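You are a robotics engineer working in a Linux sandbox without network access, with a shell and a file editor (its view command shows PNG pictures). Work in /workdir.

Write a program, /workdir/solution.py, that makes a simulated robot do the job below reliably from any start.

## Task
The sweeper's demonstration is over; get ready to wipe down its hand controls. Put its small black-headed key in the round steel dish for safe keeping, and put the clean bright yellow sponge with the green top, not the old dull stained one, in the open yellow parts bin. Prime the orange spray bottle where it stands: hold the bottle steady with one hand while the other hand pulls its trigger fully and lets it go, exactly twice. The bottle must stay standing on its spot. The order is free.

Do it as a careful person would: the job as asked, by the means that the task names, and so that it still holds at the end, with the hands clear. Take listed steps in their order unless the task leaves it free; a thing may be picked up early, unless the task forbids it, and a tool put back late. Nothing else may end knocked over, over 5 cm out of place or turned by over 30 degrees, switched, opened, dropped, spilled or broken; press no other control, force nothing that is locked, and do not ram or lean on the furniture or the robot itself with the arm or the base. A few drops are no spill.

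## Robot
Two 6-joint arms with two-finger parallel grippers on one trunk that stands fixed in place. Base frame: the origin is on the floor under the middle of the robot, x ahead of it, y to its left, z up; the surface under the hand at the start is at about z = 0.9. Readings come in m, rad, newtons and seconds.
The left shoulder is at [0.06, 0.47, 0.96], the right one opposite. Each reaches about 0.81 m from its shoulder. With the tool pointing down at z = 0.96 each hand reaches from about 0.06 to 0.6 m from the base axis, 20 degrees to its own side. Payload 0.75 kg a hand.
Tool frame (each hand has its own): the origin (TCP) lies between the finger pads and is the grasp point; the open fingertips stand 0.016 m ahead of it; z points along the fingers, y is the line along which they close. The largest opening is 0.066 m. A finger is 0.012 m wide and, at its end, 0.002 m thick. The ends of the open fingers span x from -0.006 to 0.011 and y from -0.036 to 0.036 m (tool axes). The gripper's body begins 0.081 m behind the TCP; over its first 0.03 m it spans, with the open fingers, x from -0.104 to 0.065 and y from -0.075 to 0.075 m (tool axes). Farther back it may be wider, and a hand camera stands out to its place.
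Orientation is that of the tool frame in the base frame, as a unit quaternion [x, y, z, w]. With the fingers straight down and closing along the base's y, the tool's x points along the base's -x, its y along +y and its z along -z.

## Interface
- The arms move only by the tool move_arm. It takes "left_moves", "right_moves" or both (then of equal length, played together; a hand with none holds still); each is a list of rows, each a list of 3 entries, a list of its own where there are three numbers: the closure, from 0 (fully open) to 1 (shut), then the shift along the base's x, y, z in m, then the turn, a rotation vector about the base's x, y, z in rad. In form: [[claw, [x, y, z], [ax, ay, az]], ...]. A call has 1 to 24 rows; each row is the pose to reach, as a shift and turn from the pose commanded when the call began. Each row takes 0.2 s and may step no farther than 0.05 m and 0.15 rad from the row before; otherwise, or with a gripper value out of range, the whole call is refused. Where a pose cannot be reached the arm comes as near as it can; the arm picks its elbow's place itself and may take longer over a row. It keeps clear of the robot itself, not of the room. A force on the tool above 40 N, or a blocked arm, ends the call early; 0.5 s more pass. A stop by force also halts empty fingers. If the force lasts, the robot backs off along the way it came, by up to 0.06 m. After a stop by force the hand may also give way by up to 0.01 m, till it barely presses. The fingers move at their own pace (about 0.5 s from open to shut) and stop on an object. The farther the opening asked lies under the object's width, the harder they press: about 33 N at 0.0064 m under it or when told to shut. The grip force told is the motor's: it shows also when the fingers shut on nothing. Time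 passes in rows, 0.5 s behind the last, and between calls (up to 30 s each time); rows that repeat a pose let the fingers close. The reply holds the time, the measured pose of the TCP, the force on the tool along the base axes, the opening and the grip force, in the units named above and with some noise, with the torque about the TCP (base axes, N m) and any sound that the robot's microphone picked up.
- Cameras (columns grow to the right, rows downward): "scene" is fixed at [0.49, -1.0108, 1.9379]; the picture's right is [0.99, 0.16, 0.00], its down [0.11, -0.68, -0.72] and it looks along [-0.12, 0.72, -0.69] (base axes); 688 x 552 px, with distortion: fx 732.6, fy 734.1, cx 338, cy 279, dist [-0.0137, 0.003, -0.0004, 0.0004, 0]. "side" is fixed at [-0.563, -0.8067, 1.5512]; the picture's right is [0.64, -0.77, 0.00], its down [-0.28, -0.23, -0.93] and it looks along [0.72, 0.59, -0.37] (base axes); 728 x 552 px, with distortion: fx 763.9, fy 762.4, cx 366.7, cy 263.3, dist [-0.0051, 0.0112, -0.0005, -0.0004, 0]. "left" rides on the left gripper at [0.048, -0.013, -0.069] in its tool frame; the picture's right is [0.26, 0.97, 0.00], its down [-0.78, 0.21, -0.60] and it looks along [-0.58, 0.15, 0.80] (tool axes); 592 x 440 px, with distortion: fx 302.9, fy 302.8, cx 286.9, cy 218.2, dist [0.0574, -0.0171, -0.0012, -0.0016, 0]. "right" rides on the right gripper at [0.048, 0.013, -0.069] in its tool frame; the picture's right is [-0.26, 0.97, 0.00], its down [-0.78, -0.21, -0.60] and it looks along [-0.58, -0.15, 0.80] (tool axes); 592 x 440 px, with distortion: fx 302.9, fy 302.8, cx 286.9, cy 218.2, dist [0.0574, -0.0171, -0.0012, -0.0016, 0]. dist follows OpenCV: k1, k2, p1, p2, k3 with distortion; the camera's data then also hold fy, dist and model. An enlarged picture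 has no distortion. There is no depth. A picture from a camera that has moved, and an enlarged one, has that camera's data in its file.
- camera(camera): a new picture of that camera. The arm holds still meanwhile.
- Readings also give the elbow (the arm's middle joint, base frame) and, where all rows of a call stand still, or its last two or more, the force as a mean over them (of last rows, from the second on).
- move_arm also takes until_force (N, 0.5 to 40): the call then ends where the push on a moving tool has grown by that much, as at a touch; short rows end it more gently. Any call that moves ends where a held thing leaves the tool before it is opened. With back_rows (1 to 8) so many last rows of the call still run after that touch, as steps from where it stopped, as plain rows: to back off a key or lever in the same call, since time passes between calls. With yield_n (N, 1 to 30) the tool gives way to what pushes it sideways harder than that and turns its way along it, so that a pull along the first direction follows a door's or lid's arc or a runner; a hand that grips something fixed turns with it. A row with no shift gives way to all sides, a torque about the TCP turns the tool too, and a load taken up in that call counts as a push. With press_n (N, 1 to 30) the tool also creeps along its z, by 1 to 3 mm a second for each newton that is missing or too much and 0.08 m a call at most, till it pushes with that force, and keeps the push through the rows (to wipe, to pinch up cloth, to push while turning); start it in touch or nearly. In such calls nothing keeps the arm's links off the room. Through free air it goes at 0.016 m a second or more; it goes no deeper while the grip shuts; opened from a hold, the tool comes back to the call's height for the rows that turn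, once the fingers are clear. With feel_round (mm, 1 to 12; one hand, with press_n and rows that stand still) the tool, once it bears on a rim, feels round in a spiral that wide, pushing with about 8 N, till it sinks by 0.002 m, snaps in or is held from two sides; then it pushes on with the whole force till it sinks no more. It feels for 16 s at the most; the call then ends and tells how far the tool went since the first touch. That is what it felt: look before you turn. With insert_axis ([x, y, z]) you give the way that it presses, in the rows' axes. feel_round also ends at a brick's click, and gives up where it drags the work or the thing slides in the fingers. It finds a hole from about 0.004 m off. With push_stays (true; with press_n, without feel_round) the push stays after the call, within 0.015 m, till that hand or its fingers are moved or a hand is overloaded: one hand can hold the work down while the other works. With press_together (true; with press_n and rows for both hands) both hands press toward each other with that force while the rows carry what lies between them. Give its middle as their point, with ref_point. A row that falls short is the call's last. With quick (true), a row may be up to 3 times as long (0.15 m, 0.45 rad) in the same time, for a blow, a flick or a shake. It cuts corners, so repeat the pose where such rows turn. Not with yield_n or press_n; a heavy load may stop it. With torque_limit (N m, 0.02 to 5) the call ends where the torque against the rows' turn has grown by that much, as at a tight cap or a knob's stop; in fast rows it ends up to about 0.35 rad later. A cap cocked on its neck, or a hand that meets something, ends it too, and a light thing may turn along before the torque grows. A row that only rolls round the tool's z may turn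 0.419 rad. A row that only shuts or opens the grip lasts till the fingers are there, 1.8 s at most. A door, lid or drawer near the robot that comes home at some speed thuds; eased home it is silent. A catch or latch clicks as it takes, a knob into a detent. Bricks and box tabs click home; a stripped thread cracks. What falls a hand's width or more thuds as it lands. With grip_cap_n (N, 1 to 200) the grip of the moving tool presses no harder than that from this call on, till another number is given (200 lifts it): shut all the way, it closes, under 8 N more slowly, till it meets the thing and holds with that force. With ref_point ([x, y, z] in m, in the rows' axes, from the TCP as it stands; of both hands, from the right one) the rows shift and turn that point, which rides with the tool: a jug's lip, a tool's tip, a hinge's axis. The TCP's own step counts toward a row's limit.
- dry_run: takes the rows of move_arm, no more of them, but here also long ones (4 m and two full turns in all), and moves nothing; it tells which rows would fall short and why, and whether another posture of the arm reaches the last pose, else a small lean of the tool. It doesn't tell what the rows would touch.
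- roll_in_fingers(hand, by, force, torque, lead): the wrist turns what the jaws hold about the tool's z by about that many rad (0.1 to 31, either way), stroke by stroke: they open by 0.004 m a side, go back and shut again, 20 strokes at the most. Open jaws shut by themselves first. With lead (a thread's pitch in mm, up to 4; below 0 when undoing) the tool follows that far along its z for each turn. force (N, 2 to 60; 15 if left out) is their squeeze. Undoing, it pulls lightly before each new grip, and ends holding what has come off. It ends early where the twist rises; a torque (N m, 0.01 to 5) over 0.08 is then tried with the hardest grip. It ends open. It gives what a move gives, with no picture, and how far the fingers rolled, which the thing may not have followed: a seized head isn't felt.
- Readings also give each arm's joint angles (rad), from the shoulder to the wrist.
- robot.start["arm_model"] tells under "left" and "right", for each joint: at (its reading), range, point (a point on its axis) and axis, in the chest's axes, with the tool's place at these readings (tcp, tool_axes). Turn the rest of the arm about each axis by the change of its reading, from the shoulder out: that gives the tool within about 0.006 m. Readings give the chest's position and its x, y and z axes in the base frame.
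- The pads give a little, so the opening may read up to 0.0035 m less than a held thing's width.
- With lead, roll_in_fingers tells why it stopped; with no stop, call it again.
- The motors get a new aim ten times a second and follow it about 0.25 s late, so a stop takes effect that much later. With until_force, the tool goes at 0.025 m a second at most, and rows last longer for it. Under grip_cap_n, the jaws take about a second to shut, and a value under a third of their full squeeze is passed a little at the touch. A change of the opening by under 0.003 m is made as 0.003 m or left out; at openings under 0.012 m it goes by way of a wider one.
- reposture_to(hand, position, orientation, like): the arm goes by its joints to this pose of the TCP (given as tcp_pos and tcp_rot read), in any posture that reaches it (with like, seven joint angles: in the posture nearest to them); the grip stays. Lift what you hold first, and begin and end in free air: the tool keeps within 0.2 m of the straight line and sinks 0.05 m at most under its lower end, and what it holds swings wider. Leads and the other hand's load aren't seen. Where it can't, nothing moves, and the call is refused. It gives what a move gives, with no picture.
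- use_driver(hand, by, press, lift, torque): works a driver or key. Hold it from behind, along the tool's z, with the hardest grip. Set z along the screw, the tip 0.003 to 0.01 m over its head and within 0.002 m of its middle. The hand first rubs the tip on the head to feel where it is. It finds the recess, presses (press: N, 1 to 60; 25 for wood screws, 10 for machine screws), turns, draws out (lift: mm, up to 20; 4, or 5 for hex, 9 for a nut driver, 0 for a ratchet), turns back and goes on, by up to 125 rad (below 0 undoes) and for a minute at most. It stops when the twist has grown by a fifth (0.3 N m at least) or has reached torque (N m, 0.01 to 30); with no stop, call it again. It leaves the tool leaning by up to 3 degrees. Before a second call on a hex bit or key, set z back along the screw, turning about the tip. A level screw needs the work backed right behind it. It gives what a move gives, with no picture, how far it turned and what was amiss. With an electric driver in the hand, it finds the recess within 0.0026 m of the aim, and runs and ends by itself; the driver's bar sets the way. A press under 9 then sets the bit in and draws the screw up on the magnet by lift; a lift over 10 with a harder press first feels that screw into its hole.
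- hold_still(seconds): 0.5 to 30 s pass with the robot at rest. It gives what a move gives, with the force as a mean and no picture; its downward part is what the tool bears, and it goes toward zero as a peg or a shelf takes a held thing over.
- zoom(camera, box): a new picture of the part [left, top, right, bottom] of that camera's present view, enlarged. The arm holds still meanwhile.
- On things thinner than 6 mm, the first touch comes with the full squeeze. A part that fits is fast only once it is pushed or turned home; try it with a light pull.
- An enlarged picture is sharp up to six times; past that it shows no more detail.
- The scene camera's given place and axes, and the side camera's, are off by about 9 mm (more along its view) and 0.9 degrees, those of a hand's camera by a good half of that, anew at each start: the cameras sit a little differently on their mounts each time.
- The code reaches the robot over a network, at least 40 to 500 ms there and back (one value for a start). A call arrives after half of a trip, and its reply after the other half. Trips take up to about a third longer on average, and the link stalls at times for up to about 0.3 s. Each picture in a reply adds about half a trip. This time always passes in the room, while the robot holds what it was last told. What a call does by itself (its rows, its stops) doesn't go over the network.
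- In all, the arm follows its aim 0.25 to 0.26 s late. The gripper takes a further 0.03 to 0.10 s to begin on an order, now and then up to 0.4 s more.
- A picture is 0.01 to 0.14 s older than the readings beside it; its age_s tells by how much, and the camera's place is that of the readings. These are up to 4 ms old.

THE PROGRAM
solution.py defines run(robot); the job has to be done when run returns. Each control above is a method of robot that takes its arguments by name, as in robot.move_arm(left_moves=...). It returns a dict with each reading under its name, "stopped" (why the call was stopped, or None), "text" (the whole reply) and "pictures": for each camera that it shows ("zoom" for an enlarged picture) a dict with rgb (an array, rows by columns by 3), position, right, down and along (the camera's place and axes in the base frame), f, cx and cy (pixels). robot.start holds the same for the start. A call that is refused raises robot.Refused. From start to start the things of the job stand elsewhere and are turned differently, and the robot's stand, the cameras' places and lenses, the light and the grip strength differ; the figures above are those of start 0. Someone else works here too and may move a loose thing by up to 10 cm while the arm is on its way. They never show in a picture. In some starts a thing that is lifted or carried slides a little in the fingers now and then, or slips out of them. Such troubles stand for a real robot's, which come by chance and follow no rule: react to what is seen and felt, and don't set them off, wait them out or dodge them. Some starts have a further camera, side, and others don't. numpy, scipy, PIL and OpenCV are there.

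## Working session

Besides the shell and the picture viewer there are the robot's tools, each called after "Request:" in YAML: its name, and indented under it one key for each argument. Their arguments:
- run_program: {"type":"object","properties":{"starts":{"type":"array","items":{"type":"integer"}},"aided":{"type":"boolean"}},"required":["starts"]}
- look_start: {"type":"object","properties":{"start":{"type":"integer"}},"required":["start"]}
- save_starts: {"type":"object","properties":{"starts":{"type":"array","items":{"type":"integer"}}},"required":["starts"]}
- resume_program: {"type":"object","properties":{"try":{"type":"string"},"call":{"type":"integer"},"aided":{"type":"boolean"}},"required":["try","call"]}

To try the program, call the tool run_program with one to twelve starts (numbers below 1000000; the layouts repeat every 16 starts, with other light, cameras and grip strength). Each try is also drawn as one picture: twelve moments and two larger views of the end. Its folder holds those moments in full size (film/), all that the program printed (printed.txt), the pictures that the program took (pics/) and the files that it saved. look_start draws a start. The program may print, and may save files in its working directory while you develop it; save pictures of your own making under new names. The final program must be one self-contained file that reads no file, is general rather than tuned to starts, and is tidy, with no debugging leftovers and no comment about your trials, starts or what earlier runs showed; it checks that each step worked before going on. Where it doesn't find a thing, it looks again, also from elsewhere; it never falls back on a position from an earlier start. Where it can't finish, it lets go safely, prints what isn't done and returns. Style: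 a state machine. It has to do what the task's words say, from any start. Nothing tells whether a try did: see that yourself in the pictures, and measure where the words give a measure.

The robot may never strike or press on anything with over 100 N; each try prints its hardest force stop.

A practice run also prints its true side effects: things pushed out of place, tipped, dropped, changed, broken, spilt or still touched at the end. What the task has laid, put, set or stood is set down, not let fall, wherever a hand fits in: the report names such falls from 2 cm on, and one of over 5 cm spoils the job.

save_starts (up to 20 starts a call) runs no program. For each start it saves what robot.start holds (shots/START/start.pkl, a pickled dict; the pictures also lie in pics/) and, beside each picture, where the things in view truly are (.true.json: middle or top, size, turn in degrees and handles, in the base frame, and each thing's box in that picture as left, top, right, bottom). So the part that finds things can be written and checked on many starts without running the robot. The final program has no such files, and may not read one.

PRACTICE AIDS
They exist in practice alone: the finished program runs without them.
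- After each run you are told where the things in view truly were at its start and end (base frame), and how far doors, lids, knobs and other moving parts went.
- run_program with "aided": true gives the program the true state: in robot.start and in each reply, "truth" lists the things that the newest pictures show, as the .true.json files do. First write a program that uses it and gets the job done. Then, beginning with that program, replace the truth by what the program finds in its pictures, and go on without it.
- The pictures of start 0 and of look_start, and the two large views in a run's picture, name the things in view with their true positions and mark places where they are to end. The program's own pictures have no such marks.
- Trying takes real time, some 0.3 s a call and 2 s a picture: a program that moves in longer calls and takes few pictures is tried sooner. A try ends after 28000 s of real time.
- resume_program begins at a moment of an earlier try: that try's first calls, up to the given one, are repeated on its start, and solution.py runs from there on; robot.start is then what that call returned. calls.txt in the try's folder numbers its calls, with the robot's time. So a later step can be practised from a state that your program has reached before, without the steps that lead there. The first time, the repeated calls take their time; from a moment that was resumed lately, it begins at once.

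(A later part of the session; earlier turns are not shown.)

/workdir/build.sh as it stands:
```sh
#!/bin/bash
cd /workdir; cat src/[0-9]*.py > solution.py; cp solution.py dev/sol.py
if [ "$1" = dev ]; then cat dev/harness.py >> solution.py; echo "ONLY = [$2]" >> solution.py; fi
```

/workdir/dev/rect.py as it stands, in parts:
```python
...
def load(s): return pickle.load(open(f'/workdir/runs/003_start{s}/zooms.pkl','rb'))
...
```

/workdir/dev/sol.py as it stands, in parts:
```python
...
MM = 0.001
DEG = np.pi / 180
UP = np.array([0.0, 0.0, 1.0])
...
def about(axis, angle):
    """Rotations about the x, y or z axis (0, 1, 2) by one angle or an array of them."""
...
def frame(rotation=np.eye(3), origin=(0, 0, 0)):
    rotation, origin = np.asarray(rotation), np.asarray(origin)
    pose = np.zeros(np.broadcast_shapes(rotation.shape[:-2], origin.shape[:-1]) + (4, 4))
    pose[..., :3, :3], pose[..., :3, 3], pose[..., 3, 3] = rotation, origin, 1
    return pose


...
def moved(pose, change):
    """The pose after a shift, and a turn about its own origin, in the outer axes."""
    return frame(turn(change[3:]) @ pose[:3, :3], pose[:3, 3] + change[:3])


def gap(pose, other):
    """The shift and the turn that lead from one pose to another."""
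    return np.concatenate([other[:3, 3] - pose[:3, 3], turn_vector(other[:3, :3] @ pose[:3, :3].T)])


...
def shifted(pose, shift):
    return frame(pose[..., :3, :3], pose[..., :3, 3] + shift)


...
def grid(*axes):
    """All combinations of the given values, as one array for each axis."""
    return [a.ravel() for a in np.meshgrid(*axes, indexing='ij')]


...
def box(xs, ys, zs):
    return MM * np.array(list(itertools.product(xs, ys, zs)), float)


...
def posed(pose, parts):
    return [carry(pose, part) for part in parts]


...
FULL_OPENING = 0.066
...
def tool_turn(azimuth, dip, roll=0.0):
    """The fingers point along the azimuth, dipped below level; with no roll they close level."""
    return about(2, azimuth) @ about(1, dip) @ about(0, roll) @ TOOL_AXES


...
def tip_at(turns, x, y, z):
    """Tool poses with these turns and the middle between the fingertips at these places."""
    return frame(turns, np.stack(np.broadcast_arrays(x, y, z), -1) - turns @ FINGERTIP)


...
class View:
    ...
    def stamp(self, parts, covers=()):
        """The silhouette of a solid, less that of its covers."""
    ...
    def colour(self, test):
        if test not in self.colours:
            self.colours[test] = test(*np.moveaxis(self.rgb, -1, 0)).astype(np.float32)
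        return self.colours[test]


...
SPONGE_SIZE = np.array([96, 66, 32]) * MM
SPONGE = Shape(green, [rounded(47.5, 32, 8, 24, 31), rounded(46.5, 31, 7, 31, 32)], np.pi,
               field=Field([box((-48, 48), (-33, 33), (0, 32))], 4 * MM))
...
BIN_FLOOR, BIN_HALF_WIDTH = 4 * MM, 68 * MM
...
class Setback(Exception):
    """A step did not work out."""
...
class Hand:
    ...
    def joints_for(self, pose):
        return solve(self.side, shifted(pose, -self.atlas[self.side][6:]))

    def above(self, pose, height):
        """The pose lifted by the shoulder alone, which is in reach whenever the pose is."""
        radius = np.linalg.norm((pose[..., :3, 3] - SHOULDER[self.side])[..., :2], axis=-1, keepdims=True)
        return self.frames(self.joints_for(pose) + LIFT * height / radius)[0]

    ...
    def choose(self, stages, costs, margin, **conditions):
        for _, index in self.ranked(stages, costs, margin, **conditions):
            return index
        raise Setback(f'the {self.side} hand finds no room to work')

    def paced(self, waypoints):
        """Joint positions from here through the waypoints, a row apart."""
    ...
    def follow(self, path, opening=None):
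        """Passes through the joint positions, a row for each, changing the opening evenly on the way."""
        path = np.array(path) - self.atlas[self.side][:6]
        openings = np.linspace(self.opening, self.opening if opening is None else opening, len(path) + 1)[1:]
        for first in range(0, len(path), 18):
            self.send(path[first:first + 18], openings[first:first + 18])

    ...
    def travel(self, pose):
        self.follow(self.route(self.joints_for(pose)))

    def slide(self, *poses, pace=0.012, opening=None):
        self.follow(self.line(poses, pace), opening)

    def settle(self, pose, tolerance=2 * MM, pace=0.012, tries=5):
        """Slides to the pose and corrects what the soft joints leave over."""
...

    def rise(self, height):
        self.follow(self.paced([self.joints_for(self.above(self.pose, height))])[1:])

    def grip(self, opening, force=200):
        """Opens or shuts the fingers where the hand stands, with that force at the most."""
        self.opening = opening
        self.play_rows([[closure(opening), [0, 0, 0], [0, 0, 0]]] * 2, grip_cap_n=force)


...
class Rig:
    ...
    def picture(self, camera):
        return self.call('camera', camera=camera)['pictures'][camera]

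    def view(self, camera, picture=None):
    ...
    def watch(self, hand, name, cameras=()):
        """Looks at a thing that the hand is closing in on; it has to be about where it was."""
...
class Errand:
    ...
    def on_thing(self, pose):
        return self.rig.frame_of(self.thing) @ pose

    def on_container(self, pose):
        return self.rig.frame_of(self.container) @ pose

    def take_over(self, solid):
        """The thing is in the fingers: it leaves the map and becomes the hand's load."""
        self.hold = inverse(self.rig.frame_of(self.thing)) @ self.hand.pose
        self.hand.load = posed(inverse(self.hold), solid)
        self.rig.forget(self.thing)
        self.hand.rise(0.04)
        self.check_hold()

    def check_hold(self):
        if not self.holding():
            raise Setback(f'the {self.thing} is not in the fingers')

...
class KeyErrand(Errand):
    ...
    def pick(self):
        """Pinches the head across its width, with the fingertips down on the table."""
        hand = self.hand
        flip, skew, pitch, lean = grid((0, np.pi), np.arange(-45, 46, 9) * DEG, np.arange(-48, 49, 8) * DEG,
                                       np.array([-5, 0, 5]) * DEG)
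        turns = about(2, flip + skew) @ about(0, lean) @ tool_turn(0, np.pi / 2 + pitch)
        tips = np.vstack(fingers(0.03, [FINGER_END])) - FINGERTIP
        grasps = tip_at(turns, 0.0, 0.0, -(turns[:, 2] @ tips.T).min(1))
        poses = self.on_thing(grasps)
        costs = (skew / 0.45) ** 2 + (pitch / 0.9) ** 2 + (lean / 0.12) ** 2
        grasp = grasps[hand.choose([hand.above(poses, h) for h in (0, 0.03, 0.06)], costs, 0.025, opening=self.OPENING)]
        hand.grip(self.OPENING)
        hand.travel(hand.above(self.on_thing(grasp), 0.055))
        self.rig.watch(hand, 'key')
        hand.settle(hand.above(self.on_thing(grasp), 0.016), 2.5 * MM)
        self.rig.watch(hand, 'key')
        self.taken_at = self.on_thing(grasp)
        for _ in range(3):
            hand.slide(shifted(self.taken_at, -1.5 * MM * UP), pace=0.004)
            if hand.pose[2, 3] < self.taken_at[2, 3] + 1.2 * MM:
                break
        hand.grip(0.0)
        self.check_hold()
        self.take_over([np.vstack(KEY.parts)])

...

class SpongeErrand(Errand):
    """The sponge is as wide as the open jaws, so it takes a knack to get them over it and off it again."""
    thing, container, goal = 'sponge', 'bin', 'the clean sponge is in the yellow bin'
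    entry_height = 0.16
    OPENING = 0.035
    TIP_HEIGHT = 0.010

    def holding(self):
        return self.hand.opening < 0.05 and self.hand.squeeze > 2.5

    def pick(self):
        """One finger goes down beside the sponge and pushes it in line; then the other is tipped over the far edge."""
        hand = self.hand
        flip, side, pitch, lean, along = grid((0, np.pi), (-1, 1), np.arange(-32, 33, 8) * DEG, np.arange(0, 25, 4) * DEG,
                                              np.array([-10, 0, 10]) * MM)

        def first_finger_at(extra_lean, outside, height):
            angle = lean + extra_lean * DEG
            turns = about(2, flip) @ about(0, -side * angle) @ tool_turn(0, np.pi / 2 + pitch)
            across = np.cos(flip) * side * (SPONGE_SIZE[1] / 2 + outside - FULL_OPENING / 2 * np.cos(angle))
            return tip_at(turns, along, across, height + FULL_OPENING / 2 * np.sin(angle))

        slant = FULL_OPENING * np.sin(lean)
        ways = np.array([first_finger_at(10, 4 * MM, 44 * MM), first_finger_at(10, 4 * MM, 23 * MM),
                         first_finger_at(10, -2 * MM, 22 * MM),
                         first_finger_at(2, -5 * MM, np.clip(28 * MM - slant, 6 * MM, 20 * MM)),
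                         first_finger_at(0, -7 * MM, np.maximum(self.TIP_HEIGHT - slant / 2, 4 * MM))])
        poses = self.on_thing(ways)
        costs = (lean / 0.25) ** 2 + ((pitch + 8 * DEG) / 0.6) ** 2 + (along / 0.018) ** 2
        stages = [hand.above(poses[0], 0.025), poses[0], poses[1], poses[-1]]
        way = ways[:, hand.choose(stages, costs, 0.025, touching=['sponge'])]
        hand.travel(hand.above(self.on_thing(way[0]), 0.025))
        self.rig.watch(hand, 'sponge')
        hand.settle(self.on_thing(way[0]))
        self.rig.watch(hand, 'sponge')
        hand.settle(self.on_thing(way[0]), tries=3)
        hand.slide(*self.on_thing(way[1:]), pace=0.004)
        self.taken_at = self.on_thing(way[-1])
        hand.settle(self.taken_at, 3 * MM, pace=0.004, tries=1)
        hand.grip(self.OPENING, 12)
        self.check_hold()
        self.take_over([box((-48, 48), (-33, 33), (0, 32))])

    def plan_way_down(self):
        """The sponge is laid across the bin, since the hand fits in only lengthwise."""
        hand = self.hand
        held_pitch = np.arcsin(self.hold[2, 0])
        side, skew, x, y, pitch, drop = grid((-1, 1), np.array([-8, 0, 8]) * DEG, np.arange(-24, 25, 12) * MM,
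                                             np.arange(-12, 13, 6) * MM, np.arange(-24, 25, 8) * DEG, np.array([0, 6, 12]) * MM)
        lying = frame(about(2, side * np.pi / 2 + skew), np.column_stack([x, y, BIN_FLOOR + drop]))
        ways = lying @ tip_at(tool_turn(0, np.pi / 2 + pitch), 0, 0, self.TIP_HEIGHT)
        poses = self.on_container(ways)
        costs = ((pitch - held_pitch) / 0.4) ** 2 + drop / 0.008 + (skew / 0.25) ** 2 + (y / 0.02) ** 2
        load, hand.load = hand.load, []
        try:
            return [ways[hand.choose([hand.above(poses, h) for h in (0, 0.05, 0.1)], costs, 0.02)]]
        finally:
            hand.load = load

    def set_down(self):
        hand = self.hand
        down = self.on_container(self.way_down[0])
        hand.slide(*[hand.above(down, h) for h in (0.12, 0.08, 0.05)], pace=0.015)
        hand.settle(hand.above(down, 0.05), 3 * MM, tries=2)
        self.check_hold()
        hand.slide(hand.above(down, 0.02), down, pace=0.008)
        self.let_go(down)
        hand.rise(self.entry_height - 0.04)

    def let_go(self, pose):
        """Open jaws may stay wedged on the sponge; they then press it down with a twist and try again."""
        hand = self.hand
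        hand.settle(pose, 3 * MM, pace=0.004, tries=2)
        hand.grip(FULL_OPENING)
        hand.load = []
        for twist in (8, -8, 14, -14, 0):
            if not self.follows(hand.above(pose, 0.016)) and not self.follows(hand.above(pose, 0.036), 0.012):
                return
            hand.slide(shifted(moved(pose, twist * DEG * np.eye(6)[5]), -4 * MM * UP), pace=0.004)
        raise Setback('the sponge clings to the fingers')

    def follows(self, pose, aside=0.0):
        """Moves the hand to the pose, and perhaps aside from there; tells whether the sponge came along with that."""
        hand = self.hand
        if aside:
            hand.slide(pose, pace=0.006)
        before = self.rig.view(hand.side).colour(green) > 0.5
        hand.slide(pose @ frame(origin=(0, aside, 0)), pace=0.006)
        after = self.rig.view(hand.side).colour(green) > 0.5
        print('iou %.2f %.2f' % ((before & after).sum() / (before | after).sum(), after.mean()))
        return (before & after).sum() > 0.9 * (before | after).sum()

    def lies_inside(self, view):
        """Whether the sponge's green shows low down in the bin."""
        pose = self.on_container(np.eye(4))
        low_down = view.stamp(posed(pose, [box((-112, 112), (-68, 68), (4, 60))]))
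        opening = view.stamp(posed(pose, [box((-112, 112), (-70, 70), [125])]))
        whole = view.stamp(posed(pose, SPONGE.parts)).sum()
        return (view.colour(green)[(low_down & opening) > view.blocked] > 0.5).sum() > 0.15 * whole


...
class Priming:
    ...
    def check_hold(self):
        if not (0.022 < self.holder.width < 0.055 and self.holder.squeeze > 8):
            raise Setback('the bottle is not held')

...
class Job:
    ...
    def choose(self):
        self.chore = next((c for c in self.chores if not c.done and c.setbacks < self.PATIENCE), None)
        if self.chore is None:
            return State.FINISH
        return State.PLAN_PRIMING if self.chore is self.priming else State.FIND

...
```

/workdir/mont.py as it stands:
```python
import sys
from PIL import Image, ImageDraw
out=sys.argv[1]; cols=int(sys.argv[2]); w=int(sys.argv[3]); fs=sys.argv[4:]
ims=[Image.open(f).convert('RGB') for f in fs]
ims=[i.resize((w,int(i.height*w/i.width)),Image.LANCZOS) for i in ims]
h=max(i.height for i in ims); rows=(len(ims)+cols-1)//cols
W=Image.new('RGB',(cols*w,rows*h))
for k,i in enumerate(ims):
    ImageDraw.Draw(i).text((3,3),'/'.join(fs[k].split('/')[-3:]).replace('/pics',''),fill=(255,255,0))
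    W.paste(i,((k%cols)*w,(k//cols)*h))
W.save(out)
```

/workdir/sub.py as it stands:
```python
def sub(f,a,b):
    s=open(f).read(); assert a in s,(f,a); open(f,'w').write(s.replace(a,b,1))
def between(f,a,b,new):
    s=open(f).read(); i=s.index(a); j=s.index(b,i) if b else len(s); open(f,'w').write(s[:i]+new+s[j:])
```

```bash
cd /workdir && python3 - <<'E'
from sub import *
f='src/80_errands.py'
between(f,"class SpongeErrand",None,'''class SpongeErrand(Errand):
    """The sponge is as wide as the open jaws, so it takes a knack to get them over it and off it again."""
    thing, container, goal = 'sponge', 'bin', 'the clean sponge is in the yellow bin'
    entry_height = 0.16
    OPENING = 0.044
    TIP_HEIGHT = 0.007
    STROKE = 0.036

    def __init__(self, rig):
        super().__init__(rig)
        self.gripped = None     # where its green showed in the hand's picture when it was gripped

    def green_patch(self):
        return self.rig.view(self.hand.side).colour(green) > 0.5

    def holding(self):
        share = self.green_patch()[self.gripped].mean()
        print('held %.2f' % share, self.hand.squeeze)
        return self.hand.opening < 0.05 and share > 0.6

    def pick(self):
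        """One finger goes down beside the sponge and pushes it in line; then the other is tipped over the far edge."""
        hand = self.hand
        flip, side, pitch, lean, along = grid((0, np.pi), (-1, 1), np.arange(-32, 33, 8) * DEG, np.arange(0, 25, 4) * DEG,
                                              np.array([0, 4, 12]) * MM)

        def first_finger_at(extra_lean, outside, height):
            angle = lean + extra_lean * DEG
            turns = about(2, flip) @ about(0, -side * angle) @ tool_turn(0, np.pi / 2 + pitch)
            across = side * (SPONGE_SIZE[1] / 2 + outside - FULL_OPENING / 2 * np.cos(angle))
            return tip_at(turns, np.cos(flip) * along, np.cos(flip) * across, height + FULL_OPENING / 2 * np.sin(angle))

        slant = FULL_OPENING * np.sin(lean)
        ways = np.array([first_finger_at(10, 4 * MM, 44 * MM), first_finger_at(10, 4 * MM, 23 * MM),
                         first_finger_at(10, -2 * MM, 22 * MM),
                         first_finger_at(2, -5 * MM, np.clip(28 * MM - slant, 6 * MM, 20 * MM)),
                         first_finger_at(0, -7 * MM, np.maximum(self.TIP_HEIGHT - slant / 2, 2 * MM))])
        poses = self.on_thing(ways)
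        costs = (lean / 0.25) ** 2 + ((pitch + 8 * DEG) / 0.6) ** 2 + ((along - 4 * MM) / 0.016) ** 2
        stages = [hand.above(poses[0], 0.025), poses[0], poses[1], poses[-1]]
        way = ways[:, hand.choose(stages, costs, 0.025, touching=['sponge'])]
        hand.travel(hand.above(self.on_thing(way[0]), 0.025))
        self.rig.watch(hand, 'sponge')
        hand.settle(self.on_thing(way[0]))
        self.rig.watch(hand, 'sponge')
        hand.settle(self.on_thing(way[0]), tries=3)
        hand.slide(*self.on_thing(way[1:]), pace=0.004)
        self.taken_at = self.on_thing(way[-1])
        hand.descend(self.taken_at)
        hand.grip(self.OPENING, 12)
        self.gripped = self.green_patch()
        self.take_over([box((-48, 48), (-33, 33), (0, 32))])

    def plan_way_down(self):
        """The sponge is laid across the bin, since the hand fits in only lengthwise. The second pose is a stroke
        farther along the sponge."""
        hand = self.hand
        held_pitch = np.arcsin(self.hold[2, 0])
        side, skew, along, across, pitch, swing = grid(
            (-1, 1), np.array([-10, 0, 10]) * DEG, np.arange(-24, 25, 12) * MM, np.arange(4, 17, 4) * MM,
            np.arange(-16, 9, 4) * DEG, np.arange(-20, -3, 8) * DEG)
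        lying = frame(about(2, side * np.pi / 2 + skew), np.column_stack([along, side * across, np.full(len(side), BIN_FLOOR)]))
        ways = np.array([lying @ tip_at(tool_turn(0, np.pi / 2 + angle), ahead, 0, self.TIP_HEIGHT)
                         for angle, ahead in ((pitch, 0), (pitch + swing, self.STROKE))])
        down, beyond = self.on_container(ways)
        costs = ((pitch - held_pitch) / 0.5) ** 2 + (skew / 0.25) ** 2 + (swing / 0.6) ** 2 + ((across - 0.01) / 0.015) ** 2
        load, hand.load = hand.load, []
        try:
            stages = [hand.above(poses, h) for poses in (down, beyond) for h in (0.01, 0.05, 0.1)]
            return ways[:, hand.choose(stages, costs, 0.02)]
        finally:
            hand.load = load

    def set_down(self):
        hand = self.hand
        down = self.on_container(self.way_down[0])
        hand.slide(*[hand.above(down, h) for h in (0.12, 0.08, 0.05)], pace=0.015)
        hand.settle(hand.above(down, 0.05), 3 * MM, tries=2)
        hand.slide(hand.above(down, 0.02), down, pace=0.008)
        hand.descend(down, 3 * MM)
        self.let_go(*self.on_container(self.way_down))
        hand.rise(self.entry_height - 0.04)

    def let_go(self, down, beyond):
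        """A fingertip that is lifted past the green layer may catch on it, so the jaws leave by the sponge's end.
        There is too little room to do that in one stroke: they pull the sponge back in between."""
        hand = self.hand
        hand.grip(FULL_OPENING)
        hand.load = []
        self.rig.picture(hand.side)
        hand.slide(beyond, pace=0.005)
        for _ in range(3):
            self.rig.picture(hand.side)
            hand.grip(0.052)
            hand.slide(moved(beyond, 0.7 * gap(beyond, down)), pace=0.005)
            hand.grip(FULL_OPENING)
            self.rig.picture(hand.side)
            hand.slide(beyond, pace=0.005)
            self.rig.picture(hand.side)
            hand.rise(0.04)
            if not self.clings():
                return
            hand.descend(beyond, 3 * MM)
        raise Setback('the sponge clings to the fingers')

    def clings(self):
        """Whether the sponge moves when the open fingers are shut a little."""
        before = self.rig.view(self.hand.side)
        self.hand.grip(0.036)
        after = self.rig.view(self.hand.side)
        self.hand.grip(FULL_OPENING)
        changed = sum((one.colour(green) * other.colour(yellow))[(one.blocked | other.blocked) == 0].sum()
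                      for one, other in ((before, after), (after, before)))
        print('changed %.3f' % (changed / before.colour(green).sum()))
        return changed > 0.04 * before.colour(green).sum() + 100

    def lies_inside(self, view):
        """Whether the sponge's green shows low down in the bin."""
        pose = self.on_container(np.eye(4))
        low_down = view.stamp(posed(pose, [box((-112, 112), (-68, 68), (4, 60))]))
        opening = view.stamp(posed(pose, [box((-112, 112), (-70, 70), [125])]))
        whole = view.stamp(posed(pose, SPONGE.parts)).sum()
        return (view.colour(green)[(low_down & opening) > view.blocked] > 0.5).sum() > 0.15 * whole


''')
sub(f,'''        for _ in range(3):
            hand.slide(shifted(self.taken_at, -1.5 * MM * UP), pace=0.004)
            if hand.pose[2, 3] < self.taken_at[2, 3] + 1.2 * MM:
                break
''','''        hand.descend(self.taken_at)
''')
sub('src/60_hand.py','''    def rise(self, height):
        self.follow(self.paced([self.joints_for(self.above(self.pose, height))])[1:])
''','''    def descend(self, pose, tolerance=1.2 * MM):
        """Slides down to the pose, and again if the joints' friction holds the hand above it."""
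        for _ in range(3):
            if self.pose[2, 3] > pose[2, 3] + tolerance:
                self.slide(shifted(pose, -1.5 * MM * UP), pace=0.004)

    def rise(self, height, pace=0.02):
        goal = self.joints_for(self.above(self.pose, height))
        self.follow(np.linspace(self.joints, goal, int(height / pace) + 2)[1:])
''')
sub(f,"self.hand.rise(0.04)\n        self.check_hold()","self.hand.rise(0.04, 0.01)\n        self.check_hold()")
E
cat > dev/sp.py <<'E'
import sys,pickle
from sol import *
np.set_printoptions(precision=1,suppress=True,linewidth=160)
for run in sys.argv[1:]:
    log=pickle.load(open(f'/workdir/runs/{run}/log.pkl','rb')); print(run)
    first=int([l for l in open(f'/workdir/runs/{run}/trace.txt') if 'PICK Sponge' in l][0].split('call ')[1].split(',')[0])
    for i,(n,k,r) in enumerate(log):
        if n=='move_arm': m=r
        t=[t for t in r.get('truth',[]) if t['name']=='sponge']
        if n=='camera' and t and i>first and k['camera']=='right' and (m['right_tcp_pos'][2]<0.975 or m['right_gripper_width']<0.06):
            R=Rotation.from_quat(m['right_tcp_rot']).as_matrix(); c=t[0]['centre']
            print(' ',i+1,'tcp',m['right_tcp_pos'][:2],'%.3f w %.1f g %.1f'%(m['right_tcp_pos'][2],m['right_gripper_width']*1000,m['right_grip_force']),c,'top+%.0f'%(1000*(t[0]['top_z']-c[2])),'in tool',R.T@(np.array(c)-m['right_tcp_pos'])*1000)
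E
./build.sh dev 1; cat dev/tplan.py
```

```text
"""plans everything on true maps with a kinematic stand-in"""
import sys,time,traceback
from fakebot import *
import sol
def dry(n,T2=None):
    rig,T=rig_for(n); out=[]
    if T2:
        for k,sp in T2.items(): rig.atlas.put(k,sp,(.002,.002,.01))
    rig.watch=lambda *a: None; rig.picture=lambda *a: None
    def grip(self,o,force=200): self.opening=o; self.width=max(o,self.obj); self.squeeze=20 if o<self.obj else 0
    Hand.grip=grip
    R=Hand.ranked
    def ranked(self,stages,costs,margin,count=1,**c):
        f=R(self,stages,costs,margin,count,**c)
        if f and count==1 and len(stages)>1:
            q=self.joints_for(np.array(stages)[:,f[0][1]]); out.append('%.1f/%.1f c%.0f e%.2f'%(f[0][0],costs[f[0][1]],self.clearance(q,**c).min()*1000,q[:,2].min()))
        return f
    Hand.ranked=ranked; t=time.time()
    for E,side,w in ((KeyErrand,'left',.025),(SpongeErrand,'right',.04)):
        e=E(rig); h=e.hand=rig.hands[side]; h.obj=w
        try:
            for nm in (e.container,e.thing):
                sh=rig.shapes[nm]; rig.face(h,np.append(rig.atlas[nm][:2],TABLE_Z+sh.middle),0.14+0.9*sh.extent)
            e.pick(); e.carry_over(); h.obj=0; h.check=1; e.check_hold=lambda:None; e.set_down()
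        except Setback as s: out.append(str(s))
        h.load=[]; h.reading=REST.copy(); out.append('|')
    p=Priming(rig)
    try:
        p.plan(); az=lambda P:np.arctan2(P[1,2],P[0,2])/DEG; dip=lambda P:-np.arcsin(P[2,2])/DEG
        ap=ARM_FIELDS[0].nearest(p.hold,carry(p.straddle,np.vstack([HAND_SKIN,finger_skin(.066)])))
        out.append('pull %s az %.0f dip %.0f cam %s; hold az %.0f dip %.0f z %.0f cam %s apart %.0f'%(p.puller.side[0],az(p.straddle),dip(p.straddle),'du'[int(p.straddle[2,0]>0)],az(p.hold),dip(p.hold),p.hold[2,3]*1000,'du'[int(p.hold[2,0]>0)],ap*1000))
        p.holder.obj=.037; p.puller.obj=.05; p.take_hold(); p.reach_trigger(); out.append('e%.2f %.2f w%.2f %.2f'%(p.puller.joints[2],p.holder.joints[2],p.puller.joints[4],p.holder.joints[4])); p.pull(); p.release(); p.let_go()
        for h in rig.hands.values(): h.follow(h.route(REST))
    except Setback as s: out.append(str(s))
    Hand.ranked=R
    print(n,*out,'%.1fs'%(time.time()-t))
if __name__=='__main__':
    for n in map(int,sys.argv[1:]): dry(n)
```

Request:
run_program:
  starts: [1,4,5,7]
  aided: true

```text
start 1: the program ran to its end; ended at 80 s after 46 calls; force stops 0; side effects: none; picture: runs/015_start1/film.png
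truly, at the start (base frame, m): sweeper key middle [0.37, 0.199, 0.903], turned -180.0 degrees; steel parts dish middle [0.463, 0.348, 0.921], turned -165.0 degrees; sponge middle [0.515, -0.085, 0.916]; parts bin middle [0.413, -0.301, 0.962], turned -3.0 degrees; degreaser spray middle [0.408, 0.11, 1.035], turned -16.0 degrees; degreaser spray trigger middle [0.372, 0.12, 1.125], turned to -0.0 degrees (shut 0.0, open 20.0); glass cleaner spray trigger middle [0.586, -0.433, 1.125], turned to -0.0 degrees (shut 0.0, open 20.0); glass cleaner spray middle [0.62, -0.42, 1.035], turned 20.0 degrees; measuring jug middle [0.64, 0.62, 0.972], turned -80.0 degrees; torch middle [0.63, 0.33, 0.922], turned -90.0 degrees
truly, at the end (base frame, m): sweeper key middle [0.37, 0.199, 0.903], turned -180.0 degrees; steel parts dish middle [0.463, 0.348, 0.921], turned -165.0 degrees; sponge middle [0.498, -0.1, 0.916]; parts bin middle [0.413, -0.301, 0.962], turned -3.0 degrees; degreaser spray middle [0.408, 0.11, 1.035], turned -16.0 degrees; degreaser spray trigger middle [0.372, 0.12, 1.125], turned to -0.0 degrees (shut 0.0, open 20.0); microfibre cloth middle [0.708, -0.092, 0.903], its own corners [[0.826, 0.022, 0.903], [0.602, 0.027, 0.904], [0.595, -0.199, 0.903], [0.819, -0.204, 0.904]], 100% lying open; glass cleaner spray middle [0.62, -0.42, 1.035], turned 20.0 degrees; spare blue fuse middle [0.797, 0.099, 0.902], turned -160.0 degrees; two-way radio middle [0.75, -0.35, 0.992], turned -150.0 degrees; glass cleaner spray trigger middle [0.586, -0.433, 1.125], turned to -0.0 degrees (shut 0.0, open 20.0); old stained sponge middle [0.85, -0.31, 0.916]; measuring jug middle [0.64, 0.62, 0.972], turned -80.0 degrees; spanner middle [0.92, -0.07, 0.904], turned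 -95.0 degrees; torch middle [0.63, 0.33, 0.922], turned -90.0 degrees
truly, parts that move: degreaser spray trigger turns from 0 (shut) to 20 (open) degrees: -0 at the start, -0 to -0 on the way, -0 at the end; glass cleaner spray trigger turns from 0 (shut) to 20 (open) degrees: -0 at the start, -0 to -0 on the way, -0 at the end
PICK: the right hand was stopped in row 5 (right hand): the held thing left the tool; the commanded pose is now the measured one
held 0.53 2.2
PICK: the right hand was stopped in row 5 (right hand): the held thing left the tool; the commanded pose is now the measured one
held 0.42 1.8
NOT DONE: the clean sponge is in the yellow bin.
max force 35 heard []

start 4: the program ran to its end; ended at 56 s after 46 calls; force stops 0; side effects: none; picture: runs/015_start4/film.png
truly, at the start (base frame, m): sweeper key middle [0.47, 0.099, 0.903], turned -180.0 degrees; steel parts dish middle [0.518, 0.282, 0.921], turned -136.0 degrees; sponge middle [0.593, -0.181, 0.916]; parts bin middle [0.489, -0.411, 0.962], turned -40.0 degrees; degreaser spray middle [0.546, -0.064, 1.035], turned -176.0 degrees; degreaser spray trigger middle [0.583, -0.062, 1.125], turned to -0.0 degrees (shut 0.0, open 20.0); glass cleaner spray trigger middle [0.686, -0.533, 1.125], turned to -0.0 degrees (shut 0.0, open 20.0)
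truly, at the end (base frame, m): sweeper key middle [0.47, 0.099, 0.903], turned -180.0 degrees; steel parts dish middle [0.518, 0.282, 0.921], turned -136.0 degrees; sponge middle [0.5, -0.43, 0.92]; parts bin middle [0.489, -0.411, 0.962], turned -40.0 degrees; degreaser spray middle [0.546, -0.064, 1.035], turned -176.0 degrees; degreaser spray trigger middle [0.583, -0.062, 1.125], turned to -0.0 degrees (shut 0.0, open 20.0); glass cleaner spray trigger middle [0.686, -0.533, 1.125], turned to -0.0 degrees (shut 0.0, open 20.0)
truly, parts that move: degreaser spray trigger turns from 0 (shut) to 20 (open) degrees: -0 at the start, -0 to -0 on the way, -0 at the end; glass cleaner spray trigger turns from 0 (shut) to 20 (open) degrees: -0 at the start, -0 to -0 on the way, -0 at the end
held 0.86 3.9
held 0.89 4.5
SET_DOWN: the right hand was stopped in row 2 (right hand): the held thing left the tool; the commanded pose is now the measured one
Done: the clean sponge is in the yellow bin.
max force 25 heard []

start 5: the program ran to its end; ended at 75 s after 51 calls; force stops 0; side effects: none; picture: runs/015_start5/film.png
truly, at the start (base frame, m): sweeper key middle [0.47, 0.149, 0.903], turned -180.0 degrees; steel parts dish middle [0.556, 0.337, 0.921], turned 154.0 degrees; sponge middle [0.474, -0.203, 0.916]; parts bin middle [0.556, -0.416, 0.962], turned -173.0 degrees; degreaser spray middle [0.547, 0.051, 1.035], turned 120.0 degrees; degreaser spray trigger middle [0.565, 0.019, 1.125], turned to -0.0 degrees (shut 0.0, open 20.0); glass cleaner spray trigger middle [0.686, -0.483, 1.125], turned to -0.0 degrees (shut 0.0, open 20.0)
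truly, at the end (base frame, m): sweeper key middle [0.47, 0.149, 0.903], turned -180.0 degrees; steel parts dish middle [0.556, 0.337, 0.921], turned 154.0 degrees; sponge middle [0.538, -0.416, 0.92]; parts bin middle [0.556, -0.416, 0.962], turned -173.0 degrees; degreaser spray middle [0.547, 0.051, 1.035], turned 120.0 degrees; degreaser spray trigger middle [0.565, 0.019, 1.125], turned to -0.0 degrees (shut 0.0, open 20.0); glass cleaner spray trigger middle [0.686, -0.483, 1.125], turned to -0.0 degrees (shut 0.0, open 20.0)
truly, parts that move: degreaser spray trigger turns from 0 (shut) to 20 (open) degrees: -0 at the start, -0 to -0 on the way, -0 at the end; glass cleaner spray trigger turns from 0 (shut) to 20 (open) degrees: -0 at the start, -0 to -0 on the way, -0 at the end
held 0.98 5.4
held 0.95 6.1
changed 0.020
Done: the clean sponge is in the yellow bin.
max force 24 heard []

start 7: the program ran to its end; ended at 51 s after 40 calls; force stops 0; side effects: sponge is still touched; picture: runs/015_start7/film.png
truly, at the start (base frame, m): sweeper key middle [0.42, 0.199, 0.903], turned -180.0 degrees; steel parts dish middle [0.521, 0.302, 0.921], turned 3.0 degrees; sponge middle [0.491, -0.098, 0.916]; parts bin middle [0.512, -0.345, 0.962], turned 1.0 degrees; degreaser spray middle [0.544, 0.083, 1.035], turned 13.0 degrees; degreaser spray trigger middle [0.508, 0.075, 1.125], turned to -0.0 degrees (shut 0.0, open 20.0); glass cleaner spray trigger middle [0.636, -0.433, 1.125], turned to -0.0 degrees (shut 0.0, open 20.0); glass cleaner spray middle [0.67, -0.42, 1.035], turned 20.0 degrees
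truly, at the end (base frame, m): sweeper key middle [0.42, 0.199, 0.903], turned -180.0 degrees; steel parts dish middle [0.521, 0.302, 0.921], turned 3.0 degrees; sponge middle [0.513, -0.077, 0.971]; parts bin middle [0.512, -0.345, 0.962], turned 1.0 degrees; degreaser spray middle [0.544, 0.083, 1.035], turned 13.0 degrees; degreaser spray trigger middle [0.508, 0.075, 1.125], turned to -0.0 degrees (shut 0.0, open 20.0); microfibre cloth middle [0.758, -0.092, 0.903], its own corners [[0.876, 0.022, 0.903], [0.652, 0.027, 0.904], [0.645, -0.199, 0.903], [0.869, -0.204, 0.904]], 100% lying open; glass cleaner spray middle [0.67, -0.42, 1.035], turned 20.0 degrees; spare blue fuse middle [0.847, 0.099, 0.902], turned -160.0 degrees; two-way radio middle [0.8, -0.35, 0.992], turned -150.0 degrees; glass cleaner spray trigger middle [0.636, -0.433, 1.125], turned to -0.0 degrees (shut 0.0, open 20.0); torch middle [0.68, 0.33, 0.922], turned -90.0 degrees
truly, parts that move: degreaser spray trigger turns from 0 (shut) to 20 (open) degrees: -0 at the start, -0 to -0 on the way, -0 at the end; glass cleaner spray trigger turns from 0 (shut) to 20 (open) degrees: -0 at the start, -0 to -0 on the way, -0 at the end
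PICK: the right hand was stopped in row 2 (right hand): the held thing left the tool; the commanded pose is now the measured one
PICK: the right hand was stopped in row 2 (right hand): the held thing left the tool; the commanded pose is now the measured one
NOT DONE: the clean sponge is in the yellow bin.
max force 27 heard []
```

```bash
cd /workdir/dev && python3 sp.py 015_start1 015_start4 015_start5 015_start7; cd ..; for s in 1 7; do grep "PICK Sponge" -A26 runs/015_start$s/trace.txt | grep -v "^     [a-o,q-r,t-z(]" | cut -c1-170 | head -24; done
```

```text
015_start1
  17 tcp [0.5058, -0.095] 0.964 w 65.9 g 0.0 [0.515, -0.085, 0.916] top+16 in tool [17.6 -6.3 46.7]
  19 tcp [0.5073, -0.0966] 0.966 w 65.9 g 0.1 [0.515, -0.085, 0.916] top+16 in tool [21.5 -7.5 46.7]
  22 tcp [0.5172, -0.085] 0.920 w 47.2 g 7.5 [0.521, -0.079, 0.924] top+29 in tool [ 1.1  7.5 -3.2]
  24 tcp [0.5174, -0.0848] 0.936 w 44.1 g 2.2 [0.521, -0.079, 0.932] top+33 in tool [4.1 5.2 4.7]
  37 tcp [0.4958, -0.0991] 0.971 w 65.9 g 0.2 [0.508, -0.091, 0.916] top+16 in tool [16.6 -8.6 54.1]
  39 tcp [0.4948, -0.0995] 0.970 w 65.9 g 0.1 [0.508, -0.091, 0.916] top+16 in tool [16.2 -6.8 53.3]
  42 tcp [0.5072, -0.0877] 0.920 w 45.2 g 5.7 [0.515, -0.084, 0.925] top+30 in tool [-3.1  9.3 -2.4]
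  44 tcp [0.5075, -0.0871] 0.938 w 43.7 g 1.8 [0.515, -0.084, 0.933] top+34 in tool [0.3 6.2 7.5]
015_start4
  18 tcp [0.5823, -0.1922] 0.973 w 66.1 g 0.0 [0.593, -0.181, 0.916] top+16 in tool [ 11.4 -10.9  56.6]
  26 tcp [0.5942, -0.1809] 0.927 w 45.6 g 5.6 [0.596, -0.179, 0.916] top+18 in tool [ 2.2 -0.6 11.5]
  28 tcp [0.5936, -0.1793] 0.958 w 45.1 g 3.9 [0.598, -0.175, 0.942] top+23 in tool [ 3.5  0.5 17.1]
  30 tcp [0.4823, -0.4216] 1.093 w 45.1 g 4.5 [0.486, -0.419, 1.076] top+25 in tool [ 2.9 -0.2 16.9]
  31 tcp [0.4823, -0.4216] 1.093 w 45.1 g 4.5 [0.486, -0.419, 1.075] top+25 in tool [ 3.1 -0.4 17.8]
  36 tcp [0.5006, -0.4216] 0.930 w 66.1 g 0.1 [0.498, -0.419, 0.92] top+16 in tool [3.7 0.4 9.9]
  38 tcp [0.5201, -0.4429] 0.923 w 66.1 g 0.1 [0.499, -0.424, 0.92] top+16 in tool [27.8  0.8 -6.2]
015_start5
  18 tcp [0.4629, -0.2021] 0.966 w 66.1 g 0.1 [0.474, -0.203, 0.916] top+16 in tool [ 7.1  0.5 50.5]
  21 tcp [0.4756, -0.1925] 0.922 w 44.8 g 5.9 [0.48, -0.199, 0.916] top+16 in tool [7.7 0.5 6.5]
  23 tcp [0.4768, -0.1918] 0.964 w 44.8 g 5.4 [0.482, -0.198, 0.957] top+18 in tool [8.  0.3 7.1]
  26 tcp [0.5537, -0.4172] 1.093 w 44.8 g 6.1 [0.549, -0.418, 1.084] top+26 in tool [ 6.7 -0.1  7.3]
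  27 tcp [0.5537, -0.4172] 1.093 w 44.8 g 6.1 [0.549, -0.418, 1.084] top+26 in tool [ 6.7 -0.1  7.3]
  32 tcp [0.5676, -0.4153] 0.928 w 65.7 g 0.1 [0.559, -0.417, 0.92] top+16 in tool [ 8.1 -0.6  8.7]
  34 tcp [0.5988, -0.4132] 0.925 w 65.7 g 0.1 [0.559, -0.417, 0.92] top+16 in tool [39.9  1.2 -5.3]
  38 tcp [0.5814, -0.4129] 0.930 w 66.1 g 0.1 [0.538, -0.416, 0.92] top+16 in tool [43.7  2.   8.9]
  40 tcp [0.5995, -0.4115] 0.929 w 66.1 g 0.0 [0.538, -0.416, 0.92] top+16 in tool [61.7  3.6 -7.7]
  42 tcp [0.5999, -0.4114] 0.966 w 66.1 g 0.1 [0.538, -0.416, 0.92] top+16 in tool [73.8  4.2 22.9]
  44 tcp [0.6001, -0.4114] 0.968 w 36.1 g 0.1 [0.538, -0.416, 0.92] top+16 in tool [74.5  4.3 24.1]
015_start7
  20 tcp [0.4801, -0.0987] 0.973 w 65.9 g 0.1 [0.491, -0.098, 0.916] top+16 in tool [14.4  8.9 55.1]
  36 tcp [0.4944, -0.0842] 0.969 w 65.9 g 0.0 [0.505, -0.081, 0.916] top+16 in tool [18.4  5.6 50.1]
== PICK SpongeErrand at call 14, 18 s
     plan right cost 1.27 own 0.92 clear [29. 27. 27. 28.] q [ 0.84  0.55  1.1  -0.49  1.15  1.86] 0.0s
  #15 r 18 rows tcp [ 0.501 -0.105  1.029] w 65.9 g 0 F 6 q [ 0.81  0.52  1.   -0.35  1.28  1.11]  
  #16 r 9 rows tcp [ 0.506 -0.095  0.964] w 65.9 g 0 F 15 q [ 0.83  0.6   1.09 -0.41  1.14  1.9 ]  
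  #17 camera right ([0.515, -0.085, 0.916], None, None)
     sponge 0.99 0.71 965 [-1.1 -0.2 2.1|0.1 -0.2 0.3] at 0.516 -0.088 134 
  #18 r 1 rows tcp [ 0.507 -0.097  0.966] w 65.9 g 0 F 8 q [ 0.83  0.6   1.09 -0.45  1.15  1.93]  
     settle miss (tool) [-0.5 -0.9 -3.7]
  #19 camera right ([0.515, -0.085, 0.916], None, None)
     sponge 0.99 0.68 955 [-0.1 0.1 0.1|0.0 -0.1 0.1] at 0.517 -0.087 134 
     settle miss (tool) [-0.4 -1.  -3.8]
  #20 r 17 rows tcp [ 0.516 -0.086  0.922] w 65.9 g 0 F 35 q [ 0.83  0.83  0.78 -0.4   1.38  1.79]  
  #21 r 2 rows tcp [ 0.517 -0.085  0.92 ] w 47.2 g 8 F 19 q [ 0.83  0.84  0.78 -0.4   1.38  1.79]  
  #22 camera right ([0.521, -0.079, 0.924], None, None)
  #23 r 5 rows tcp [ 0.517 -0.085  0.936] w 44.1 g 2 F 21 q [ 0.83  0.81  0.78 -0.39  1.37  1.8 ]  stopped in row 5 (right hand): the held thing left the tool; the comman
!! setback
== RECOVER SpongeErrand at call 23, 38 s
  #24 camera right ([0.521, -0.079, 0.932], None, None)
  #25 r 2 rows tcp [ 0.518 -0.085  0.937] w 65.9 g 0 F 10 q [ 0.83  0.81  0.78 -0.39  1.37  1.8 ]  
  #26 r 3 rows tcp [ 0.518 -0.084  0.99 ] w 65.9 g 0 F 10 q [ 0.82  0.72  0.78 -0.39  1.38  1.8 ]  
== CHOOSE SpongeErrand at call 26, 42 s
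== FIND SpongeErrand at call 26, 42 s
  #27 r 2 rows tcp [ 0.518 -0.084  0.992] w 65.9 g 0 F 8 q [ 0.82  0.72  0.77 -0.39  1.38  1.8 ]  
     plan right cost 0.29 own 0.29 clear [50.] q [ 0.43 -0.29  1.37  0.    1.89 -0.01] 0.0s
== PICK SpongeErrand at call 14, 13 s
     plan right cost 0.46 own 0.31 clear [47. 38. 38. 49.] q [ 0.68  0.46  1.19  0.12  1.13 -1.53] 0.0s
  #15 r 5 rows tcp [ 0.482 -0.096  0.984] w 65.9 g 0 F 8 q [ 0.69  0.48  1.18  0.12  1.11 -1.49]  
  #16 camera right ([0.491, -0.098, 0.916], None, None)
     sponge 0.99 0.69 775 [0.1 -1.8 1.5|0.1 -0.1 -0.3] at 0.494 -0.101 123 
  #17 r 1 rows tcp [ 0.482 -0.097  0.959] w 65.9 g 0 F 3 q [ 0.68  0.53  1.19  0.14  1.1  -1.5 ]  
  #18 r 2 rows tcp [ 0.48  -0.1    0.955] w 65.9 g 0 F 25 q [ 0.68  0.52  1.2   0.14  1.11 -1.49]  
  #19 r 2 rows tcp [ 0.48  -0.099  0.973] w 65.9 g 0 F 10 q [ 0.68  0.5   1.2   0.13  1.1  -1.49]  
     settle miss (tool) [-0.3 -0.4 -0.3]
  #20 camera right ([0.491, -0.098, 0.916], None, None)
     sponge 0.98 0.79 890 [-0.3 -0.4 0.3|0.1 -0.1 -0.1] at 0.493 -0.100 123 
     settle miss (tool) [-0.3 -0.  -0.6]
  #21 r 18 rows tcp [ 0.491 -0.089  0.93 ] w 65.9 g 0 F 27 q [ 0.68  0.7   0.95  0.15  1.3  -1.47]  
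  #22 r 1 rows tcp [ 0.493 -0.091  0.925] w 65.9 g 0 F 13 q [ 0.67  0.72  0.93  0.14  1.32 -1.48]  
  #23 r 2 rows tcp [ 0.494 -0.091  0.925] w 38.4 g 8 F 0 q [ 0.67  0.73  0.93  0.14  1.32 -1.48]  stopped in row 2 (right hand): the held thing left the tool; the command
!! setback
== RECOVER SpongeErrand at call 23, 26 s
  #24 r 2 rows tcp [ 0.494 -0.09   0.925] w 65.9 g 0 F 8 q [ 0.67  0.73  0.93  0.14  1.32 -1.48]  
  #25 r 3 rows tcp [ 0.496 -0.089  0.979] w 65.9 g 0 F 8 q [ 0.67  0.64  0.91  0.14  1.33 -1.48]  
== CHOOSE SpongeErrand at call 25, 28 s
== FIND SpongeErrand at call 25, 28 s
  #26 r 2 rows tcp [ 0.496 -0.089  0.982] w 65.9 g 0 F 12 q [ 0.67  0.64  0.91  0.14  1.33 -1.48]  
     plan right cost 0.29 own 0.29 clear [50.] q [ 0.26 -0.04  1.11  0.    1.89 -0.  ] 0.0s
  #27 r 18 rows tcp [ 0.395 -0.375  1.222] w 65.9 g 0 F 20 q [ 0.28 -0.03  1.06 -0.01  1.91  0.04]  
```

```bash
cd /workdir && ls runs/015_start1/pics runs/015_start7/pics runs/015_start4/pics | grep right.png | tr '\n' ' '; ls runs/015_start7/film; grep -A16 "SET_DOWN" runs/015_start4/trace.txt | cut -c1-200
```

```text
000_right.png 007_right.png 009_right.png 013_right.png 014_right.png 017_right.png 021_right.png 023_right.png 027_right.png 030_right.png 036_right.png 037_right.png 042_right.png 047_right.png 049_right.png 053_right.png 056_right.png 000_right.png 006_right.png 009_right.png 012_right.png 013_right.png 016_right.png 018_right.png 020_right.png 030_right.png 033_right.png 036_right.png 037_right.png 043_right.png 046_right.png 053_right.png 054_right.png 000_right.png 006_right.png 009_right.png 012_right.png 013_right.png 016_right.png 018_right.png 023_right.png 033_right.png 034_right.png 037_right.png 039_right.png 042_right.png 00_0s.png
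01_6s.png
02_6s.png
03_13s.png
04_18s.png
05_24s.png
06_24s.png
07_29s.png
08_38s.png
09_46s.png
10_46s.png
11_51s.png
== SET_DOWN SpongeErrand at call 31, 34 s
  #32 r 9 rows tcp [ 0.498 -0.423  0.976] w 45.1 g 4 F 15 q [0.11 0.24 1.55 0.   1.26 0.81]  
     settle miss (tool) [-0.4  2.9 -1.2]
  #33 r 7 rows tcp [ 0.501 -0.421  0.932] w 45.4 g 5 F 15 q [0.11 0.35 1.53 0.   1.26 0.81]  
  #34 r 2 rows tcp [ 0.5   -0.421  0.93 ] w 45.4 g 6 F 10 q [ 0.11  0.35  1.53 -0.    1.26  0.81]  
  #35 r 2 rows tcp [ 0.501 -0.422  0.93 ] w 66.1 g 0 F 5 q [ 0.11  0.35  1.53 -0.    1.26  0.81]  
  #36 camera right ([0.498, -0.419, 0.92], None, None)
  #37 r 12 rows tcp [ 0.52  -0.443  0.923] w 66.1 g 0 F 17 q [ 0.17  0.29  1.69 -0.32  0.99  1.03]  
  #38 camera right ([0.499, -0.424, 0.92], None, None)
  #39 r 2 rows tcp [ 0.521 -0.443  0.924] w 51.8 g 4 F 2 q [ 0.18  0.29  1.69 -0.33  0.98  1.03]  stopped in row 2 (right hand): the held thing left the tool; the commanded pose is now the
!! setback
== RECOVER SpongeErrand at call 39, 48 s
  #40 r 2 rows tcp [ 0.52  -0.443  0.924] w 65.8 g 0 F 2 q [ 0.18  0.29  1.69 -0.33  0.98  1.03]  
  #41 r 3 rows tcp [ 0.521 -0.442  0.978] w 65.8 g 0 F 8 q [ 0.18  0.17  1.69 -0.32  0.98  1.03]  
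== CHOOSE SpongeErrand at call 41, 50 s
== FIND SpongeErrand at call 41, 50 s
  #42 r 2 rows tcp [ 0.522 -0.443  0.978] w 65.8 g 0 F 9 q [ 0.18  0.17  1.69 -0.32  0.98  1.03]  
```

```bash
cd /workdir && P=runs/015_start1/pics; Q=runs/015_start7/pics; R=runs/015_start4/pics; python3 mont.py pics/m.png 3 520 $P/023_right.png $P/027_right.png $P/030_right.png $P/053_right.png $Q/023_right.png $R/030_right.png 2>&1 | tail -1; ls $Q $R | grep right.png | tr '\n' ' '
```

```text
000_right.png 006_right.png 009_right.png 012_right.png 013_right.png 016_right.png 018_right.png 020_right.png 030_right.png 033_right.png 036_right.png 037_right.png 043_right.png 046_right.png 053_right.png 054_right.png 000_right.png 006_right.png 009_right.png 012_right.png 013_right.png 016_right.png 018_right.png 023_right.png 033_right.png 034_right.png 037_right.png 039_right.png 042_right.png 
```

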